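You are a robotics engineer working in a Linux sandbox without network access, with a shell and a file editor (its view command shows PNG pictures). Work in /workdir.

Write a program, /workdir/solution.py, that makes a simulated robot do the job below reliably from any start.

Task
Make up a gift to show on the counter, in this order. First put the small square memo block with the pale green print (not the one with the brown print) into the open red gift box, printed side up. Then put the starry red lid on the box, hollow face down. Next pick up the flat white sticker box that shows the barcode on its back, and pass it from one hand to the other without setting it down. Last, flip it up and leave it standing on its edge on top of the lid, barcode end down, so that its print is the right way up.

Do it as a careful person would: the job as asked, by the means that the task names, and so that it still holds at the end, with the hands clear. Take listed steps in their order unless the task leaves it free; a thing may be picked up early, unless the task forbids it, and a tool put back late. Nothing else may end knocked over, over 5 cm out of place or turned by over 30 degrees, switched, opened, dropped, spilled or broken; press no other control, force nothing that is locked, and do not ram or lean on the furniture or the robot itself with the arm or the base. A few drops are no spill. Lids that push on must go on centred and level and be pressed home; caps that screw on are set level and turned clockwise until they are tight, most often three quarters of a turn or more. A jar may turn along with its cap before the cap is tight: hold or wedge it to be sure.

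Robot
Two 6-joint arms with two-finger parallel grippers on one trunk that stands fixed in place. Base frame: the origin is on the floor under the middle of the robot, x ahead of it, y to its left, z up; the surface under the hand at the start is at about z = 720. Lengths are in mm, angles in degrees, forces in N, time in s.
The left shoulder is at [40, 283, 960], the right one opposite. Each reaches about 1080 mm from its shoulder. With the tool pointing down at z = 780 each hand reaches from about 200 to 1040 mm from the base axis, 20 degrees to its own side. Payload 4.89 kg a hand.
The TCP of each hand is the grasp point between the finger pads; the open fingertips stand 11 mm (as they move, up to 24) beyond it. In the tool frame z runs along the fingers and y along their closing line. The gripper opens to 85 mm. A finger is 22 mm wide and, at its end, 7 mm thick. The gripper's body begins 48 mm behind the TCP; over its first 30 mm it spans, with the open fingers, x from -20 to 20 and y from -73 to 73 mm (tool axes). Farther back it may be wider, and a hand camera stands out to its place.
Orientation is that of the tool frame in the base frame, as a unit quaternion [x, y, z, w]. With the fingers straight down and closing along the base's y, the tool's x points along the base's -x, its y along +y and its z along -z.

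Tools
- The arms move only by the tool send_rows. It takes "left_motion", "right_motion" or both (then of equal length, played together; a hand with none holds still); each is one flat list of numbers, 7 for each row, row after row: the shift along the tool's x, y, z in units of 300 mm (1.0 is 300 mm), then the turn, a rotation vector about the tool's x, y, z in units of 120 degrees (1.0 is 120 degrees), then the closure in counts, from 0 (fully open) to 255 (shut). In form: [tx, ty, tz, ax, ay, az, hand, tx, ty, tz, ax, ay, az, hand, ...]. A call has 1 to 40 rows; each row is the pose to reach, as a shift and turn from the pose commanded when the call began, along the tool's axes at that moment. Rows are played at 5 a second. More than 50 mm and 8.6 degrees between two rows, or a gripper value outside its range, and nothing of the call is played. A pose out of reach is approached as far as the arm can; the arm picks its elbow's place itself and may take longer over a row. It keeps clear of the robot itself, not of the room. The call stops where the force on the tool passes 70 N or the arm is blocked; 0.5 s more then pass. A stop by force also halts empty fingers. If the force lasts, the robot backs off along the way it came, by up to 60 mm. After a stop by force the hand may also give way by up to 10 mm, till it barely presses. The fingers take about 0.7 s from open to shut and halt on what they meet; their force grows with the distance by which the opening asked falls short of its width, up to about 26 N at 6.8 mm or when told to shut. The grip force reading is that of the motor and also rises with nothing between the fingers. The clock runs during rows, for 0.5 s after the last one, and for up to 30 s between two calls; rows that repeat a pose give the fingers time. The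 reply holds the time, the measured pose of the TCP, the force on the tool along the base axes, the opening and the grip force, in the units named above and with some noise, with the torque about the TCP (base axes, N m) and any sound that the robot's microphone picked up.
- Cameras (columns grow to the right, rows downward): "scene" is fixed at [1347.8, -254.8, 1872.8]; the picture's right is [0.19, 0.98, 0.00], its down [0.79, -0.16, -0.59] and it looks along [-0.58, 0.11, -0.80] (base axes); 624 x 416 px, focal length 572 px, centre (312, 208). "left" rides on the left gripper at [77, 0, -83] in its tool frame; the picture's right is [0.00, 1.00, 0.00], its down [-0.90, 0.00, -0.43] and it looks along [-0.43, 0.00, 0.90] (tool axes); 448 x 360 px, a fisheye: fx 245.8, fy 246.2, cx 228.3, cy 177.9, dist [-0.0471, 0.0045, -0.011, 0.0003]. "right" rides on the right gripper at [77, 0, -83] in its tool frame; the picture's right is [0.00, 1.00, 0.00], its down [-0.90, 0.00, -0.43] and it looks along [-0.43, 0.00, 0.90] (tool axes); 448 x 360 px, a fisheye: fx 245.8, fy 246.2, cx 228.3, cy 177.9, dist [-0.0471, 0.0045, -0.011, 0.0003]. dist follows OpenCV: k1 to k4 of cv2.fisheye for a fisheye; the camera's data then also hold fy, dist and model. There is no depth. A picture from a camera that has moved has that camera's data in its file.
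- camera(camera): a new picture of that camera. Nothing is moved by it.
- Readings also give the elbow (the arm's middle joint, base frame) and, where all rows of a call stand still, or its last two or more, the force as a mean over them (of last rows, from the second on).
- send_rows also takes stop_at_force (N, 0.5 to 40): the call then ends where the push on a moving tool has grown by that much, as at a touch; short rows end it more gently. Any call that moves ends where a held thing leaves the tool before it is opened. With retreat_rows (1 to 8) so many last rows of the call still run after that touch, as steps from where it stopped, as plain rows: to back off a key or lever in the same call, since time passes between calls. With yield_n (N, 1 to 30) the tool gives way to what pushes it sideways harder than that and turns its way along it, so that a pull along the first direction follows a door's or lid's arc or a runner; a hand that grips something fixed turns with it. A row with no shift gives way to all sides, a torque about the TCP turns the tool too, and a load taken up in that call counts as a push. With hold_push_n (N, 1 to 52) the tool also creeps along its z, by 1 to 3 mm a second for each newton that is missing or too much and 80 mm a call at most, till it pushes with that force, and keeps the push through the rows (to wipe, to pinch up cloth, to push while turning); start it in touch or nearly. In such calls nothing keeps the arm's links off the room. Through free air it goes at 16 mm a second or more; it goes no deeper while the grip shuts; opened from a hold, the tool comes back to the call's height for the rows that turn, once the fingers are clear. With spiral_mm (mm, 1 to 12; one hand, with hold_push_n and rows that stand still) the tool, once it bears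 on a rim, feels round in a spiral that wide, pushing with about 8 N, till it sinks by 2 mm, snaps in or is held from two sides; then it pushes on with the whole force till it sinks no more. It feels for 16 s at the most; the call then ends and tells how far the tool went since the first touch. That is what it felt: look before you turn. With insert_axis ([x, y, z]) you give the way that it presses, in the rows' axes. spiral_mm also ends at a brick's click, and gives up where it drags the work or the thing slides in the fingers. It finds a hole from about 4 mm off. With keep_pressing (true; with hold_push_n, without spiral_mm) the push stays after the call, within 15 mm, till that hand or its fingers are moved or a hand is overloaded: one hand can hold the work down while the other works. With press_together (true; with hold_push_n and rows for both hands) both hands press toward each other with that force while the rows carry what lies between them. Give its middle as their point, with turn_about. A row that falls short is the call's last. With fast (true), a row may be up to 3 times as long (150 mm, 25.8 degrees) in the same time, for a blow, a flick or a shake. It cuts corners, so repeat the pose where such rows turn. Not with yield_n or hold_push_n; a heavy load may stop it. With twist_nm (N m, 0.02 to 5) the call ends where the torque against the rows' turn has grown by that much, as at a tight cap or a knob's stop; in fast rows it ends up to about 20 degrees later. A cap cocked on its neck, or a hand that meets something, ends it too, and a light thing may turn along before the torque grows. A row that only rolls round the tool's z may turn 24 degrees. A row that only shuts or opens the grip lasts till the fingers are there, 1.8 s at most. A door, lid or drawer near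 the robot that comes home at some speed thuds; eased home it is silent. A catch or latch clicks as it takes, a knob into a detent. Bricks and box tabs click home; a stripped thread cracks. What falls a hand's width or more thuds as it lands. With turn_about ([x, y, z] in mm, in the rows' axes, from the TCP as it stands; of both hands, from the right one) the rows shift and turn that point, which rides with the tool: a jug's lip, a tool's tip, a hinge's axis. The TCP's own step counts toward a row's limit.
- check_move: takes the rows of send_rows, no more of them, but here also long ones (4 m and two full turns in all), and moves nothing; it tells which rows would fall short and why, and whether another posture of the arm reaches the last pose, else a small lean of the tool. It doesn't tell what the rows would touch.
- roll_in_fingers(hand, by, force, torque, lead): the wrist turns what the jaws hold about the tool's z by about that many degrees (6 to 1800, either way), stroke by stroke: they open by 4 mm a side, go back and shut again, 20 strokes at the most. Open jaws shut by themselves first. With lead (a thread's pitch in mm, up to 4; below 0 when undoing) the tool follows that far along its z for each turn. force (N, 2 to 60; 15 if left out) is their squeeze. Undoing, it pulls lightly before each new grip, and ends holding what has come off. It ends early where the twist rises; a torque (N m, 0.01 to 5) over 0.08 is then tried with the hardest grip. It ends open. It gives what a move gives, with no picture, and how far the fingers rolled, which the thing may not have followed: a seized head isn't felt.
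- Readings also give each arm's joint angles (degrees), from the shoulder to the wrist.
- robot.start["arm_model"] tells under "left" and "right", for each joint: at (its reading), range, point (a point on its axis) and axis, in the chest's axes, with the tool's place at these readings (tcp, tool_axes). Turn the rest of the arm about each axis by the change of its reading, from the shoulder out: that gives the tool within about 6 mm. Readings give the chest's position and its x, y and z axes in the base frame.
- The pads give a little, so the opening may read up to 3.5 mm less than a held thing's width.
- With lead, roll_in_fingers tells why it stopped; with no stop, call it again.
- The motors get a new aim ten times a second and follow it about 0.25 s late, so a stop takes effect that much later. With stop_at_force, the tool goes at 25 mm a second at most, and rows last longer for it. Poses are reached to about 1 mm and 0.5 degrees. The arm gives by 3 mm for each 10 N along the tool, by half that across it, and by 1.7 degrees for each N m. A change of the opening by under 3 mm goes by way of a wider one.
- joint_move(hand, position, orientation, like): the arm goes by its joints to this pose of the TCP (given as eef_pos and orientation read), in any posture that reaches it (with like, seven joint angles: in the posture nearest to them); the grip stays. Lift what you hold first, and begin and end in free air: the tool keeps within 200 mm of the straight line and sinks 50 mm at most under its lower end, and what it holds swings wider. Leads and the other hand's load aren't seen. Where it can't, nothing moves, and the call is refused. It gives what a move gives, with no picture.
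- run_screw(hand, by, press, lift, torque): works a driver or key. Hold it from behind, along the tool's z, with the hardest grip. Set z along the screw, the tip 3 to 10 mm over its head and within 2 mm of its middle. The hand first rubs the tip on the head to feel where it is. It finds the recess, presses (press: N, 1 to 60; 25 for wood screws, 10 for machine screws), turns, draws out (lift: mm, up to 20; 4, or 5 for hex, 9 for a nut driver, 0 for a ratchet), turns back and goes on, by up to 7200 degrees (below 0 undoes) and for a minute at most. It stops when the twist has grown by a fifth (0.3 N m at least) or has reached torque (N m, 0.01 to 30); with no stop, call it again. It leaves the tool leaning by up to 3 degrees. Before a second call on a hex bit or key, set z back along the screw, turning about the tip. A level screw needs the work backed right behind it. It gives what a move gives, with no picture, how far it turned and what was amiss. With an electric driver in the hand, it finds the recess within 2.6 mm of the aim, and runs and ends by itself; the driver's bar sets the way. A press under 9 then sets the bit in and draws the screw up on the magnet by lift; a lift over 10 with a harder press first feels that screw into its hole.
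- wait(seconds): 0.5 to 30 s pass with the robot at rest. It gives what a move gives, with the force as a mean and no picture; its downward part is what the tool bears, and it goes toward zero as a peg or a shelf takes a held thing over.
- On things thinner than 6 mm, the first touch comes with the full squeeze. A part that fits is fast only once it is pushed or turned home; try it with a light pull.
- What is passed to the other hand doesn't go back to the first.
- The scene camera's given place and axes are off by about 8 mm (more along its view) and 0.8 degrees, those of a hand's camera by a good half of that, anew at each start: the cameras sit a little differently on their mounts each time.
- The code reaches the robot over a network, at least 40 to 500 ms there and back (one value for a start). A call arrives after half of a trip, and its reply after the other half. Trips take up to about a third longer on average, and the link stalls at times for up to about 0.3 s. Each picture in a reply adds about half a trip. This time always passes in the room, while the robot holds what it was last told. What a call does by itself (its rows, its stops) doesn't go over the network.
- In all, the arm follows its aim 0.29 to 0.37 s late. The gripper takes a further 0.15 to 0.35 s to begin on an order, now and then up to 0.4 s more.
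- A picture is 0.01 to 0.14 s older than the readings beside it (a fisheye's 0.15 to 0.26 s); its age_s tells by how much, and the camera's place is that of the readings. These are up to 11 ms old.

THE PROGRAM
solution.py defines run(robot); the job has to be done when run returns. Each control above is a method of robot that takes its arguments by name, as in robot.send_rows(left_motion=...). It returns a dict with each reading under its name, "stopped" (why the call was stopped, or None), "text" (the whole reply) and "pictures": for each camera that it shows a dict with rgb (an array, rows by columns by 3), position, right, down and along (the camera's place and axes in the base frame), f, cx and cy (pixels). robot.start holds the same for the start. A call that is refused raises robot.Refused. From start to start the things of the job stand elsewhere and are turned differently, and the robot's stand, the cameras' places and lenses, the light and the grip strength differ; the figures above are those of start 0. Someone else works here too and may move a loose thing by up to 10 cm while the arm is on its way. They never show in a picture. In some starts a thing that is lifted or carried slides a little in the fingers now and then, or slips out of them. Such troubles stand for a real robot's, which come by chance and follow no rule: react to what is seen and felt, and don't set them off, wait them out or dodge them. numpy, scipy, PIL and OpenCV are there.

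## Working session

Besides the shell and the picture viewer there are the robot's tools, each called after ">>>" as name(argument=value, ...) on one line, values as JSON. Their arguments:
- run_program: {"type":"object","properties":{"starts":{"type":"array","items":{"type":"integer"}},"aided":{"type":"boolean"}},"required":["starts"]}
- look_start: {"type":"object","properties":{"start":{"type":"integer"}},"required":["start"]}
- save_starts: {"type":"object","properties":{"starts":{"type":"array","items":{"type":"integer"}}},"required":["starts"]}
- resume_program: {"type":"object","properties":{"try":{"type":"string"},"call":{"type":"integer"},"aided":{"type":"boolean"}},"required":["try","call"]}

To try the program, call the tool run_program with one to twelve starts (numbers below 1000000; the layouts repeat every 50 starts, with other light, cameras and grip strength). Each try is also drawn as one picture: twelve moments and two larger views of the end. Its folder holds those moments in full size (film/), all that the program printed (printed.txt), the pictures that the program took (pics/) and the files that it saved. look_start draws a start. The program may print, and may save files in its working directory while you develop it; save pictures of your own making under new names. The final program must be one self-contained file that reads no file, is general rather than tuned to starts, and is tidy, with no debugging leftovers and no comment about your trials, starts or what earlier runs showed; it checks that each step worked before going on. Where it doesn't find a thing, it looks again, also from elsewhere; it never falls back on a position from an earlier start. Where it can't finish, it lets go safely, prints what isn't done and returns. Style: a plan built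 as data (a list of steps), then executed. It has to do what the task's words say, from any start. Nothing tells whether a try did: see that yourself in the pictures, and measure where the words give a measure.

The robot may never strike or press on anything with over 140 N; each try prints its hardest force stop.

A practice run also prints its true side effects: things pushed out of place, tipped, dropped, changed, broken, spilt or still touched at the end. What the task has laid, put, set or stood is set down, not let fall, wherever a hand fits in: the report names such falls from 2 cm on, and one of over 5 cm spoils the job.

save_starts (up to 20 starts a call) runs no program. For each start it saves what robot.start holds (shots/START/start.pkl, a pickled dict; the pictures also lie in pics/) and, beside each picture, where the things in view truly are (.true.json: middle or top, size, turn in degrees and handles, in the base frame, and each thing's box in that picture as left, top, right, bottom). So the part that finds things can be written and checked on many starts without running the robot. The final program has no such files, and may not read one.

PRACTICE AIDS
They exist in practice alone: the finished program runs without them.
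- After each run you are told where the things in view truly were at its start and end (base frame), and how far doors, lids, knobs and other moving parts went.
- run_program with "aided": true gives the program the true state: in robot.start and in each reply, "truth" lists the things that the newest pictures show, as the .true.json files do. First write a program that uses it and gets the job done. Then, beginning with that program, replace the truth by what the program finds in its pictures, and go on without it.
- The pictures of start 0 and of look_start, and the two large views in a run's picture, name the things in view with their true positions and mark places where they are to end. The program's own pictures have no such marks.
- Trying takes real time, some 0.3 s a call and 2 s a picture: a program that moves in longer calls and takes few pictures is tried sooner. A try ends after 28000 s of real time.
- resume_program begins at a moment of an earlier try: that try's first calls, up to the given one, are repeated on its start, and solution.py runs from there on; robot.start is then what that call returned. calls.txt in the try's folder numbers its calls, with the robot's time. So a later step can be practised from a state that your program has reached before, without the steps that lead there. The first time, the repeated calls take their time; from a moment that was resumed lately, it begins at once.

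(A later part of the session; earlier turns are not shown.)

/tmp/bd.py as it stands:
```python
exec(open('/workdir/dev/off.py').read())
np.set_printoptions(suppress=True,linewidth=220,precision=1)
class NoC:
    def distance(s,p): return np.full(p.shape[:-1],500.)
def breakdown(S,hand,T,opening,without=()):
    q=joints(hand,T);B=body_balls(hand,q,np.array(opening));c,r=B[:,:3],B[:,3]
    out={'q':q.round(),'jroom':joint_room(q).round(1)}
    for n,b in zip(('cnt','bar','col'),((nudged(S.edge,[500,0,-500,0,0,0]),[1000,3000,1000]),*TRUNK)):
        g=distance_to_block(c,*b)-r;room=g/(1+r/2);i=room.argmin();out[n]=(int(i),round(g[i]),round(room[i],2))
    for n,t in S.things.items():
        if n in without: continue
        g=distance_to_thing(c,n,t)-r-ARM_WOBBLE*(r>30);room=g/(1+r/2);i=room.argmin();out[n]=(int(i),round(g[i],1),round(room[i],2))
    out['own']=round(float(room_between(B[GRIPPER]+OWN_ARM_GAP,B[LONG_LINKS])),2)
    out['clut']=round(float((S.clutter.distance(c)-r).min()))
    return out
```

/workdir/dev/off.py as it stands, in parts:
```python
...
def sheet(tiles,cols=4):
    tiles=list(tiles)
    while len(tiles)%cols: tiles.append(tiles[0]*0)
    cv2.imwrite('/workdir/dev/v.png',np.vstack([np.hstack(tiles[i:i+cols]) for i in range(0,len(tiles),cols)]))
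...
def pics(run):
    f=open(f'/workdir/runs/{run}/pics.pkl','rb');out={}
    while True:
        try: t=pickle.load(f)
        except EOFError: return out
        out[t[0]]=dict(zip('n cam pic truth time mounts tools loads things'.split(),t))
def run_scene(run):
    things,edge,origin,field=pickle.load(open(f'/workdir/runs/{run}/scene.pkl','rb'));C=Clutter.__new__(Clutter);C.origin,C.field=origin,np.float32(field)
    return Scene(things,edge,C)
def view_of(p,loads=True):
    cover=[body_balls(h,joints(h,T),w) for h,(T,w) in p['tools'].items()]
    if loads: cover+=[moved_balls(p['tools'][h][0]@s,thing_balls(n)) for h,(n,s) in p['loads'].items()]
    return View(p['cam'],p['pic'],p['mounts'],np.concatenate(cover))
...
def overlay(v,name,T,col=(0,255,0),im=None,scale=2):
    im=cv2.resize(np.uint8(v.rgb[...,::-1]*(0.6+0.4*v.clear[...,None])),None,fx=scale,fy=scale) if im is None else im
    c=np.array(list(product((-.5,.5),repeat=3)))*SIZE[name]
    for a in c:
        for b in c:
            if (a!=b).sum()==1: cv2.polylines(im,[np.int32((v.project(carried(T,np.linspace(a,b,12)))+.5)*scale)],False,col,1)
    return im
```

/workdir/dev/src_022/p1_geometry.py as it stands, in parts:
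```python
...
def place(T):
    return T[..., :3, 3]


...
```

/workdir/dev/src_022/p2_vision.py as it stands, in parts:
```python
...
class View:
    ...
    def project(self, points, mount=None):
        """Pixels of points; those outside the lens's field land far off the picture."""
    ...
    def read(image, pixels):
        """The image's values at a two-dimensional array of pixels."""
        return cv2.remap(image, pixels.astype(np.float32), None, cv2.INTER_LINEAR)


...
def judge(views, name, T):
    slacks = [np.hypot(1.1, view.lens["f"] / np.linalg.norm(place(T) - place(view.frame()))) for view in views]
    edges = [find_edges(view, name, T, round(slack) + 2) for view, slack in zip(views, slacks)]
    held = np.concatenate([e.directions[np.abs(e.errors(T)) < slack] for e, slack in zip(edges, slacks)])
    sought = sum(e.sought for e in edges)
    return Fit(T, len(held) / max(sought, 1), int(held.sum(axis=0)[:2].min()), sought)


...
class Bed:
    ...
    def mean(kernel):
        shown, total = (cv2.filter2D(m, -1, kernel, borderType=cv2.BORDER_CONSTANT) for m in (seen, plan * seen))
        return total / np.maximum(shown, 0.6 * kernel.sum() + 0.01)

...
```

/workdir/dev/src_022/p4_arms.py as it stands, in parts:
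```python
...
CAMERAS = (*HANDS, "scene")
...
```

```bash
cd /workdir; python dev/sm.py runs/022_start5{0,1,2,3,4,5,6,7,8,9} runs/022_start6* | sed 's/; the commanded pose is now th[e measured one]*//g'; grep -v "truth" runs/022_start57/log.txt | awk '{print substr($0,1,250)}' | sed -n '/===== put the lid/,/Traceback/p' | grep -v " route \| travel "
```

```text
== runs/022_start50
<mem put 0.3> | <lid put 1.0> | sq 3.2 -0.5 0.2 0.1 | in hand [0 -0.8 0 0 0 0] (s=0.78,f=11,n=89) | lay -4.00 [-0.2 -0.9 | <clo press 0.0> | proud -2.17 | <sti slide 3.5> | #153 MOVED sticker box [-60.0, 40.0, 0.0] y-92.0 t90 | <sti pinch 0.0> | <sti pass 1.1> | follow [3.5 1.5 0 0 0 -0.7] (s=0.99,f=62,n=148) | <sti pass 1.1> | follow [0.5 1 0 0 0 -0.3] (s=0.89,f=43,n=131) | stands [0 -0.7 0.3 0 0 -0] (s=0.88,f=78,n=203)
== runs/022_start51
<mem put 0.6> | #37 !! grasp right memo block  -> the right hand missed the memo block | <mem put 0.6> | #43 MOVED memo block [80.0, -49.0, 0.0] y-80.0 t0 | <mem put 0.7> | <lid put 1.3> | sq 2.2 0.6 0 -2.3 | in hand [-0.1 0 0 0 0 -0] (s=0.59,f=28,n=104) | lay -7.50 [-1.5 -0.6 | <clo press 0.1> | proud -2.27 | <sti slide 3.5> | #175 MOVED sticker box [-62.0, 38.0, 0.0] y-95.0 t90 | <sti pinch 0.0> | <sti pass 1.1> | follow [-0.9 0.3 0 0 0 -0.1] (s=0.97,f=67,n=148) | <sti pass 1.1> | follow [-1.6 -0.6 0 0 0 -0.3] (s=0.77,f=42,n=143) | stands [0 0.6 0.7 1.1 0 -0] (s=0.61,f=49,n=188)
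== runs/022_start52
<mem put 0.3> | #40 STOP stopped in row 8 (left hand): the held thing left the tool| #40 !! travel left  -> stopped in row 8 (left hand): the held thing left the tool| <mem put 0.3> | #70 STOP stopped in row 9 (left hand): the held thing left the tool| #70 SOUND : thud | #70 !! travel left  -> stopped in row 9 (left hand): the held thing left the tool| <mem put 0.3> | <gif nudge 5.9> | #140 MOVED memo block [-3.0, -38.0, 0.0] y29.0 t0 | #140 MOVED ed gift box [-2.0, -38.0, 0.0] y-141.0 t0 | <lid shift 4.8> | sq 0.4 -0.7 0.4 -0.5 | lay -2.00 [-1.6 0.7 | #190 MOVED ift box lid [-25.0, 66.0, 0.0] y-40.0 t0 | <lid put 1.0> | sq 0.1 -3 -1.4 0.2 | in hand [1.5 0 0 0 0 0] (s=0.37,f=5,n=84) | lay -4.00 [-1.2 0 | <clo press 0.1> | proud -1.97 | <sti slide 3.3> | #283 MOVED sticker box [-60.0, 0.0, 0.0] y-90.0 t90 | <sti pinch 0.0> | <sti pass 0.9> | follow [-0.7 0 0 0 0 0] (s=0.99,f=68,n=145) | <sti pass 1.0> | follow [-0.8 0 0 0 0 -0] (s=0.77,f=34,n=140) | stands [0 1.7 -0.3 -0.2 0 0] (s=0.85,f=68,n=188)
== runs/022_start53
<mem shift 4.4> | <mem put 0.3> | #48 MOVED memo block [-156.0, 53.0, 0.0] y-15.0 t0 | <lid slide 4.3> | #95 MOVED ift box lid [-112.0, -67.0, 0.0] y21.0 t0 | <lid put 1.0> | sq 0.8 0.6 0.3 -2.3 | in hand [-0.6 0 0 0 0 0] (s=0.63,f=9,n=84) | lay -4.00 [-0.8 -0.2 | <clo press 0.0> | proud -2.47 | <sti slide 3.4> | #193 MOVED sticker box [-60.0, -1.0, 0.0] y-90.0 t90 | <sti pinch 0.0> | <sti pass 0.9> | follow [-0.4 0.1 0 0 0 -0] (s=0.95,f=65,n=150) | <sti pass 1.0> | follow [-0.5 0.6 0 0 0 -0.1] (s=0.89,f=40,n=124) | stands [0 0.2 0.3 0.4 0 -0] (s=0.80,f=57,n=166)
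== runs/022_start54
<mem put 0.3> | #38 STOP stopped in row 8 (right hand): the held thing left the tool| <mem put 0.3> | <mem put 0.3> | <lid put 1.0> | sq 3.1 -2.5 -0.1 -3.4 | in hand [0 1.3 0 0 0 -0] (s=0.86,f=17,n=84) | lay -4.00 [0 0.9 | <clo press 0.0> | proud -2.07 | <sti slide 3.4> | #207 MOVED sticker box [-63.0, 40.0, 0.0] y-90.0 t90 | <sti pinch 0.0> | <sti pass 1.1> | follow [-1.7 -0.8 0 0 0 0.1] (s=1.00,f=66,n=148) | <sti pass 1.1> | follow [-0.9 1 0 0 0 -0.3] (s=0.75,f=32,n=131) | stands [0 0.6 1.3 -0.2 0 0] (s=0.77,f=71,n=229)
== runs/022_start55
<mem put 0.5> | <lid put 1.0> | sq -0.6 2.5 1.3 -0.4 | in hand [-0.3 0 0 0 0 -0] (s=0.70,f=20,n=81) | lay -4.00 [-0.4 -1 | <clo press 0.1> | proud -1.97 | <sti slide 3.5> | #154 MOVED sticker box [-61.0, -1.0, 0.0] y-90.0 t90 | <sti pinch 0.0> | <sti pass 1.0> | follow [0.7 -1.3 0 0 0 -1.8] (s=0.97,f=65,n=145) | <sti pass 1.0> | follow [-0.4 1 0 0 0 -0.3] (s=0.87,f=50,n=156) | stands [0 1.1 -1.2 -1 0 0] (s=0.91,f=93,n=231)
== runs/022_start56
<mem put 0.3> | <lid put 0.2> | sq 1 -1.9 0.9 -1.5 | in hand [0 1 0 0 0 -0] (s=0.89,f=10,n=98) | lay -4.00 [-0.9 -0.3 | <clo press 0.0> | proud -1.97 | <sti slide 3.8> | #150 MOVED sticker box [-59.0, 40.0, 0.0] y-90.0 t90 | <sti pinch 0.3> | <sti pass 1.1> | follow [1.8 -0.3 0 0 0 -0.9] (s=1.00,f=65,n=149) | <sti pass 1.2> | follow [-0.5 0.2 0 0 0 -0.2] (s=0.92,f=55,n=146) | stands [0 0.1 -0.7 -1.2 0 -0] (s=0.93,f=102,n=270)
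== runs/022_start57
<mem put 0.3> | <gif nudge 2.3> | #79 MOVED memo block [39.0, 0.0, 0.0] y102.0 t0 | #79 MOVED ed gift box [39.0, 0.0, 0.0] y92.0 t0 | <lid put 1.0> | <lid put 1.0> | sq -0.7 0.6 0.5 -2 | in hand [2.3 0 0 0 0 0] (s=0.60,f=15,n=88) | (most call last): | 'NoneType' has no attribute 'name'
== runs/022_start58
<mem put 0.6> | <lid put 0.6> | sq -2.1 -0.1 -1.7 0.3 | in hand [0 -0.7 0 0 0 -0] (s=0.56,f=7,n=99) | lay -4.00 [0.7 0.6 | <clo press 0.0> | proud -2.17 | <sti slide 3.4> | #154 MOVED sticker box [-59.0, 1.0, 0.0] y-89.0 t90 | <sti pinch 0.0> | <sti pass 1.1> | follow [1.5 0 0 0 0 -1.5] (s=1.00,f=65,n=150) | <sti pass 1.1> | follow [-0.9 0.6 0 0 0 -0.3] (s=0.82,f=48,n=140) | stands [0 -0.2 0.3 0.6 0 -0] (s=0.88,f=85,n=238)
== runs/022_start59
<mem put 0.3> | <lid put 1.0> | sq -3.9 -1.5 -2.4 1.6 | in hand [-0.3 0 0 0 0 0] (s=0.73,f=20,n=88) | lay -4.00 [-0.8 1.4 | <clo press 0.0> | proud -2.17 | <sti slide 3.5> | #157 MOVED sticker box [-62.0, 42.0, 0.0] y-90.0 t90 | <sti pinch 0.0> | <sti pass 1.1> | follow [-1.3 -0.6 0 0 0 0] (s=0.99,f=61,n=147) | <sti pass 1.1> | follow [-0.4 0.6 0 0 0 0] (s=0.96,f=47,n=113) | stands [0 0.3 -1.1 -0.7 0 0] (s=0.88,f=84,n=265)
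== runs/022_start60
<mem put 0.5> | <gif nudge 14.0> | #79 MOVED memo block [-26.0, -26.0, 0.0] y148.0 t0 | #79 MOVED ed gift box [-25.0, -26.0, 0.0] y48.0 t0 | <lid slide 8.6> | #103 MOVED ift box lid [-40.0, 68.0, 0.0] y126.0 t0 | <lid shift 6.3> | sq -0.7 -3 0.8 -0.2 | lay -2.00 [0.2 -2.1 | #160 MOVED ift box lid [73.0, 151.0, 0.0] y167.0 t0 | <lid put 1.6> | sq -0.2 -2.2 -2.1 0.8 | in hand [-0.4 0 0 0 0 0] (s=0.66,f=11,n=90) | lay -4.00 [-0.4 -0.6 | <clo press 0.1> | proud -1.97 | <sti slide 3.5> | #256 MOVED sticker box [-62.0, 41.0, 0.0] y-89.0 t90 | <sti pinch 0.0> | <sti pass 1.0> | follow [-1.5 0.1 0 0 0 0] (s=0.99,f=58,n=143) | <sti pass 1.0> | follow [0.7 1.8 0 0 0 0.5] (s=0.79,f=47,n=151) | stands [0 0 0 -1 0 -0] (s=0.91,f=67,n=188)
== runs/022_start62
<mem put 0.6> | <lid put 1.0> | sq 0.4 -0.4 -0.7 -3.4 | in hand [0.3 0 0 0 0 -0] (s=0.68,f=26,n=82) | lay -4.00 [0.4 0.5 | <clo press 0.1> | proud -2.07 | <sti slide 3.4> | #155 MOVED sticker box [-62.0, 41.0, 0.0] y-90.0 t90 | <sti pinch 0.0> | <sti pass 1.1> | follow [-1.3 0 0 0 0 0.1] (s=1.00,f=65,n=143) | <sti pass 1.1> | follow [-1.4 -0.3 0 0 0 -0.3] (s=0.85,f=44,n=139) | stands [0 -0.1 1.4 0.1 0 0] (s=0.64,f=50,n=188)
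 111.6 #52 r262 ===== put the lid on the gift box {lid:[[722.9, -341.3, 730.0] h12.3 z[0.0, 0.0, 1.0]],gift box:[[611.4, -45.1, 750.0] h91.6 z[0.0, 0.0, 1.0]],sticker box:[[641.2, 230.5, 729.0] h0.0 z[0.0, 0.0, 1.0]]}
 111.6 #52 r262 find_lost  -> None
 127.3 #62 r284 locate  gift box [right,left] -> True [[610.1, -47.0, 750.0] h91.8 z[0.0, 0.0, 1.0]]
 132.9 #64 r311 easiest bring the lid to the box -> Move(2.38,nudge,gift box,{'left': ('[[74.0, 0.0, 34.0] h-90.0 z[0.0, 0.0, -1.0]]', 28.0)},[[648.1, -47.0, 750.0] h91.8 z[0.0, 0.0, 1.0]])
 160.5 #69 r342 locate  gift box [left] -> True [[609.8, -46.6, 750.0] h91.5 z[0.0, 0.0, 1.0]]
 160.5 #69 r342 locate  lid [left,scene] -> True [[710.3, -354.4, 730.0] h11.7 z[0.0, 0.0, 1.0]]
 160.5 #69 r343 locate  sticker box [left,scene] -> False [[641.2, 230.5, 729.0] h0.0 z[0.0, 0.0, 1.0]]
 160.5 #69 r343 glance  gift box [left] -> True
 166.6 #71 r350 feel_way  {left:[[607.9, 27.3, 784.0] h1.5 z[0.0, 0.0, -1.0]]} -> None
 175.6 #75 r364 nudge_box  Move(2.38,nudge,gift box,{'left': ('[[74.0, 0.0, 34.0] h-90.0 z[0.0, 0.0, -1.0]]', 28.0)},[[648.1, -47.0, 750.0] h91.8 z[0.0, 0.0, 1.0]]) -> None
 175.6 #75 r364 find_lost  -> None
 193.3 #85 r389 locate  gift box [left,right] -> True [[648.1, -45.8, 750.0] h92.0 z[0.0, 0.0, 1.0]]
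 198.7 #87 r398 easiest bring the lid to the box -> Move(1.08,put,lid,{'left': ('[[0.0, 80.9, 7.1] h-90.0 z[-0.0, -0.31, -0.95]]', 85.0), 'right': ('[[-5.6, -79.6, 20.9] h180.0 z[0.25, 0.24, -0.94]]', 0.0)},[[648.1, -45.8, 772.0] h-88.0 z[0.0, 0.0, 1
 213.2 #95 r425 locate  lid [left,right] -> True [[722.2, -340.6, 730.0] h12.3 z[0.0, 0.0, 1.0]]
 213.2 #95 r425 locate  gift box [left,right,scene] -> True [[640.8, -59.3, 750.0] h91.9 z[0.0, 0.0, 1.0]]
 213.2 #95 r426 locate  sticker box [left,right,scene] -> True [[636.9, 218.6, 729.0] h-0.5 z[0.0, 0.0, 1.0]]
 213.2 #95 r426 glance  lid [left,right] -> False
 213.2 #95 r426 find_lost  -> None
 235.6 #107 r460 locate  gift box [left,right] -> True [[648.9, -45.1, 750.0] h92.0 z[0.0, 0.0, 1.0]]
 241.9 #109 r471 easiest bring the lid to the box -> Move(1.08,put,lid,{'left': ('[[0.0, 80.9, 7.1] h-90.0 z[-0.0, -0.31, -0.95]]', 85.0), 'right': ('[[-5.6, -79.6, 20.9] h180.0 z[0.25, 0.24, -0.94]]', 0.0)},[[648.9, -45.1, 772.0] h-88.0 z[0.0, 0.0, 
 257.3 #117 r499 locate  lid [left,right] -> True [[722.4, -340.6, 730.0] h12.4 z[0.0, 0.0, 1.0]]
 257.3 #117 r499 locate  gift box [left,right,scene] -> True [[640.9, -59.4, 750.0] h91.9 z[0.0, 0.0, 1.0]]
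 257.3 #117 r499 glance  lid [left,right] -> True
 263.2 #119 r506 feel_way  {left:[[705.0, -261.6, 737.1] h-77.6 z[0.07, -0.3, -0.95]],right:[[734.0, -419.6, 750.9] h-167.6 z[0.19, 0.29, -0.94]]} -> None
 264.3 #122 r512 confirm  lid [left,right] -> None
 269.4 #124 r520 squeezed [[-0.7, 0.6, -2.7, 1.0, 0.0, -0.2],[0.5, -2.0, 0.5, -0.2, -0.2, -0.2]]
 313.2 #143 r618 in hand [2.3, 0.0, 0.0, 0.0, -0.0, 0.0] fit(s=0.60,f=15,n=88)
 315.0 #145 r623 recover  -> None
 315.0 #145 r623 find_lost  -> None
Traceback (most recent call last):
```

```bash
cd /workdir && export OMP_NUM_THREADS=1 OPENBLAS_NUM_THREADS=1; cat > /tmp/t5.py <<'E'
exec(open('/tmp/bd.py').read())
run='022_start57';P=pics(run);S=run_scene(run);M=P[max(P)]['mounts'];print(M)
p=P[28];p['mounts']=M;v=view_of(p);im=None
for n,T in S.things.items(): im=overlay(v,n,T,im=im);print(n,judge([v],n,T).support,judge([v],n,T).sought)
v.mounts={c:np.zeros(6) for c in CAMERAS}
for n,T in S.things.items(): im=overlay(v,n,T,(255,0,0),im=im)
sheet([im],1)
for r in sorted(glob.glob('/workdir/runs/0[12]*_start*/scene.pkl')):
    run=r.split('/')[-2]
    try: P=pics(run)
    except Exception as e: continue
    if 28 not in P or P[28]['cam']!='scene': continue
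    S=run_scene(run);M=P[max(P)]['mounts'];p=P[28];p['mounts']=M;v=view_of(p)
    v0=view_of(p);v0.mounts={c:np.zeros(6) for c in CAMERAS};pts=np.array([place(T) for T in S.things.values()])
    print(run,M['scene'],[f'{judge([v],n,T).support:.2f}' for n,T in S.things.items()],'px',(v.project(pts)-v0.project(pts)).mean(0))
E
python /tmp/t5.py
```

```text
{'left': array([-1.4,  1.8,  1. ,  0.2, -0.4,  0.1]), 'right': array([ 1. ,  2.6,  1.6,  0.2, -0.2,  0.3]), 'scene': array([0., 0., 0., 0., 0., 0.])}
lid 0.0 0
gift box 0.0 0
sticker box 0.0 0
memo block 0.0 0
013_start0 [-7.8 -2.8 -0.7  0.2 -0.  -0.6] ['0.98', '0.94', '1.00', '1.00'] px [3.  3.3]
013_start2 [-8.  -4.4  7.6 -0.2  0.8 -0.6] ['0.99', '0.82', '1.00', '1.00'] px [-4.3  1.6]
013_start6 [-10.2  -5.7   7.4  -0.6   0.8   0.4] ['0.98', '0.98', '1.00', '1.00'] px [-0.8 -1.4]
014_start0 [-8.8 -2.6 -0.5  0.2  0.  -0.6] ['0.98', '0.94', '1.00', '1.00'] px [3.  3.3]
014_start15 [-3.   2.4 -4.3 -0.  -0.3 -0.1] ['0.99', '0.95', '1.00', '1.00'] px [ 4.7 -2.3]
014_start2 [-8.  -4.4  7.7 -0.2  0.8 -0.6] ['0.99', '0.82', '1.00', '1.00'] px [-4.3  1.6]
014_start3 [-4.8 -6.5  3.9 -0.   0.6 -0.3] ['1.00', '0.99', '1.00', '1.00'] px [-2.7  3.5]
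015_start1 [-2.   5.8 -0.5 -0.6  0.3 -0.1] ['0.97', '1.00', '1.00', '0.93'] px [-1.2 -7.3]
015_start10 [-3.2  2.6 -3.7 -0.5 -0.5 -1. ] ['0.98', '0.96', '1.00', '0.98'] px [ 5.3 -7. ]
015_start3 [-5.  -6.4  3.9 -0.1  0.6 -0.3] ['1.00', '0.99', '1.00', '1.00'] px [-2.7  3.5]
015_start4 [-0.4 -1.2 22.5 -0.2  0.3  0. ] ['0.99', '0.96', '1.00', '1.00'] px [-1.  -0.6]
015_start5 [-0.8 -6.4 13.8 -0.1 -0.1 -0.2] ['1.00', '0.97', '1.00', '1.00'] px [0.9 3.9]
015_start7 [ 0.6 -9.9 10.4  0.2  1.  -1. ] ['0.98', '0.98', '1.00', '1.00'] px [-12.2   8.1]
015_start8 [-5.8  5.4 -7.   0.2  0.4 -0.2] ['0.98', '1.00', '1.00', '1.00'] px [-1.  -0.6]
015_start9 [-2.3 -2.7  3.1  1.1 -0.3 -0.1] ['0.91', '0.91', '1.00', '1.00'] px [2.9 9. ]
016_start11 [ 4.4 -2.8 -0.1 -0.   0.1 -0.2] ['0.99', '1.00', '1.00', '1.00'] px [-3.6  1.5]
016_start12 [ -5.3   0.2 -15.1  -0.6   0.1   0.3] ['0.97', '1.00', '1.00', '1.00'] px [ 2.3 -7. ]
016_start13 [ 5.3  8.1 17.  -0.3  0.7 -0.6] ['0.95', '0.94', '1.00', '1.00'] px [-6.7 -4.4]
016_start14 [-2.4  1.  -3.2  0.5  0.7  0.1] ['0.84', '0.99', '1.00', '1.00'] px [-5.3  4.5]
016_start16 [ 2.7 -3.   8.  -0.7  0.3  0.1] ['0.94', '0.97', '1.00', '1.00'] px [-4.6 -4.3]
016_start17 [ 2.  -8.2 -0.2 -0.2  1.   0.3] ['0.97', '0.99', '1.00', '1.00'] px [-10.4   1.6]
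016_start18 [-4.  -0.9  7.6 -0.5  0.2 -0.2] ['0.97', '1.00', '1.00', '1.00'] px [-1.  -3.8]
016_start19 [-0.  -0.7 10.4 -0.1  1.1  0.6] ['0.99', '1.00', '1.00', '1.00'] px [-7.5 -0.7]
019_start11 [ 4.4 -2.5  0.1  0.   0.  -0.2] ['0.99', '1.00', '1.00', '1.00'] px [-3.6  1.5]
019_start13 [ 4.8  8.2 16.9 -0.3  0.7 -0.6] ['0.95', '0.94', '1.00', '1.00'] px [-6.7 -4.4]
019_start16 [ 2.9 -3.   7.9 -0.7  0.3  0. ] ['0.96', '0.96', '1.00', '1.00'] px [-4.6 -4.3]
019_start19 [ 0.2 -0.5 10.6 -0.1  1.1  0.6] ['0.99', '1.00', '1.00', '1.00'] px [-7.5 -0.7]
019_start20 [  6.5  -0.1 -10.2  -0.4  -0.4  -0.4] ['1.00', '0.97', '1.00', '1.00'] px [-0.7 -3.8]
019_start21 [-3.8  1.8 12.2 -0.7  0.1 -0.1] ['0.95', '0.96', '0.84', '1.00'] px [ 1.3 -6.3]
019_start22 [ 1.6  0.6 -8.4 -0.1  0.4 -0.3] ['0.98', '0.99', '1.00', '1.00'] px [-4.6 -0.9]
019_start24 [  9.    0.7 -22.5   0.5  -0.5   1.3] ['1.00', '0.97', '1.00', '1.00'] px [2.5 4.1]
021_start11 [ 5.1 -2.7 -0.1  0.   0.  -0.2] ['0.99', '1.00', '1.00', '1.00'] px [-3.6  1.5]
021_start22 [ 2.1  0.4 -8.3 -0.1  0.3 -0.4] ['0.98', '0.99', '1.00', '1.00'] px [-4.6 -0.9]
021_start23 [  3.   -3.5 -13.   -0.   -0.6  -0.1] ['0.99', '0.98', '1.00', '1.00'] px [5.3 0.5]
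021_start24 [  9.    0.6 -22.8   0.5  -0.5   1.3] ['1.00', '0.96', '1.00', '1.00'] px [2.5 4.2]
021_start25 [ 2.7 -0.7  0.6 -0.6  0.5  1. ] ['0.99', '1.00', '1.00', '1.00'] px [-4.6 -4.5]
021_start26 [-3.7 -7.6 -6.3 -1.3 -1.1  1. ] ['0.98', '1.00', '1.00', '1.00'] px [12.6 -7. ]
021_start27 [-3.7  0.2  0.6  0.2  0.1  0.2] ['1.00', '0.99', '1.00', '1.00'] px [1.2 1.9]
021_start28 [ 1.3  1.2 -7.7 -1.2  0.7 -0.7] ['0.92', '1.00', '1.00', '1.00'] px [ -8.4 -12.5]
021_start29 [ 3.2 -1.6  5.4 -0.3  0.2 -0.4] ['0.99', '1.00', '1.00', '1.00'] px [-4.1 -1.7]
022_start50 [ 0.8  0.7  2.1 -0.6  0.2 -1.2] ['0.96', '0.97', '1.00', '1.00'] px [-2.9 -5.4]
022_start51 [ 1.8 -0.4  2.6 -0.  -0.4 -0.4] ['0.98', '1.00', '1.00', '1.00'] px [2.6 0.4]
022_start52 [-2.6  2.6 12.1 -0.8 -0.3 -0.3] ['1.00', '1.00', '1.00', '1.00'] px [ 4.3 -8.3]
022_start53 [ 2.  -1.5 13.6  0.3  0.4 -0.6] ['0.98', '1.00', '1.00', '1.00'] px [-4.2  4.2]
022_start54 [-2.1  1.5 -9.8 -0.4  0.2  0.5] ['0.96', '1.00', '1.00', '1.00'] px [-0.8 -4.4]
022_start55 [-0.2  0.1  4.6 -0.  -0.1 -1.2] ['0.95', '1.00', '1.00', '1.00'] px [-0.2  0.7]
022_start56 [-7.4 10.3 -5.7 -0.  -0.  -0.4] ['0.98', '0.91', '1.00', '1.00'] px [ 3.5 -5.3]
022_start57 [0. 0. 0. 0. 0. 0.] ['0.00', '0.00', '0.00', '0.00'] px [0. 0.]
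022_start58 [-4.2 -6.5 -1.7  0.3 -0.4 -0.1] ['0.99', '1.00', '1.00', '1.00'] px [6.3 5.4]
022_start59 [ 0.2 -2.7 -6.6 -0.4 -0.6 -0.4] ['0.97', '0.99', '1.00', '1.00'] px [ 4.7 -3.2]
022_start60 [ -6.7   0.5 -18.1   0.2   0.5   0.1] ['0.96', '0.83', '1.00', '1.00'] px [0.4 0.2]
022_start62 [ 7.1 -4.1 -2.2 -0.5  0.1  0.2] ['0.96', '0.88', '1.00', '1.00'] px [-3.9 -2.8]
```

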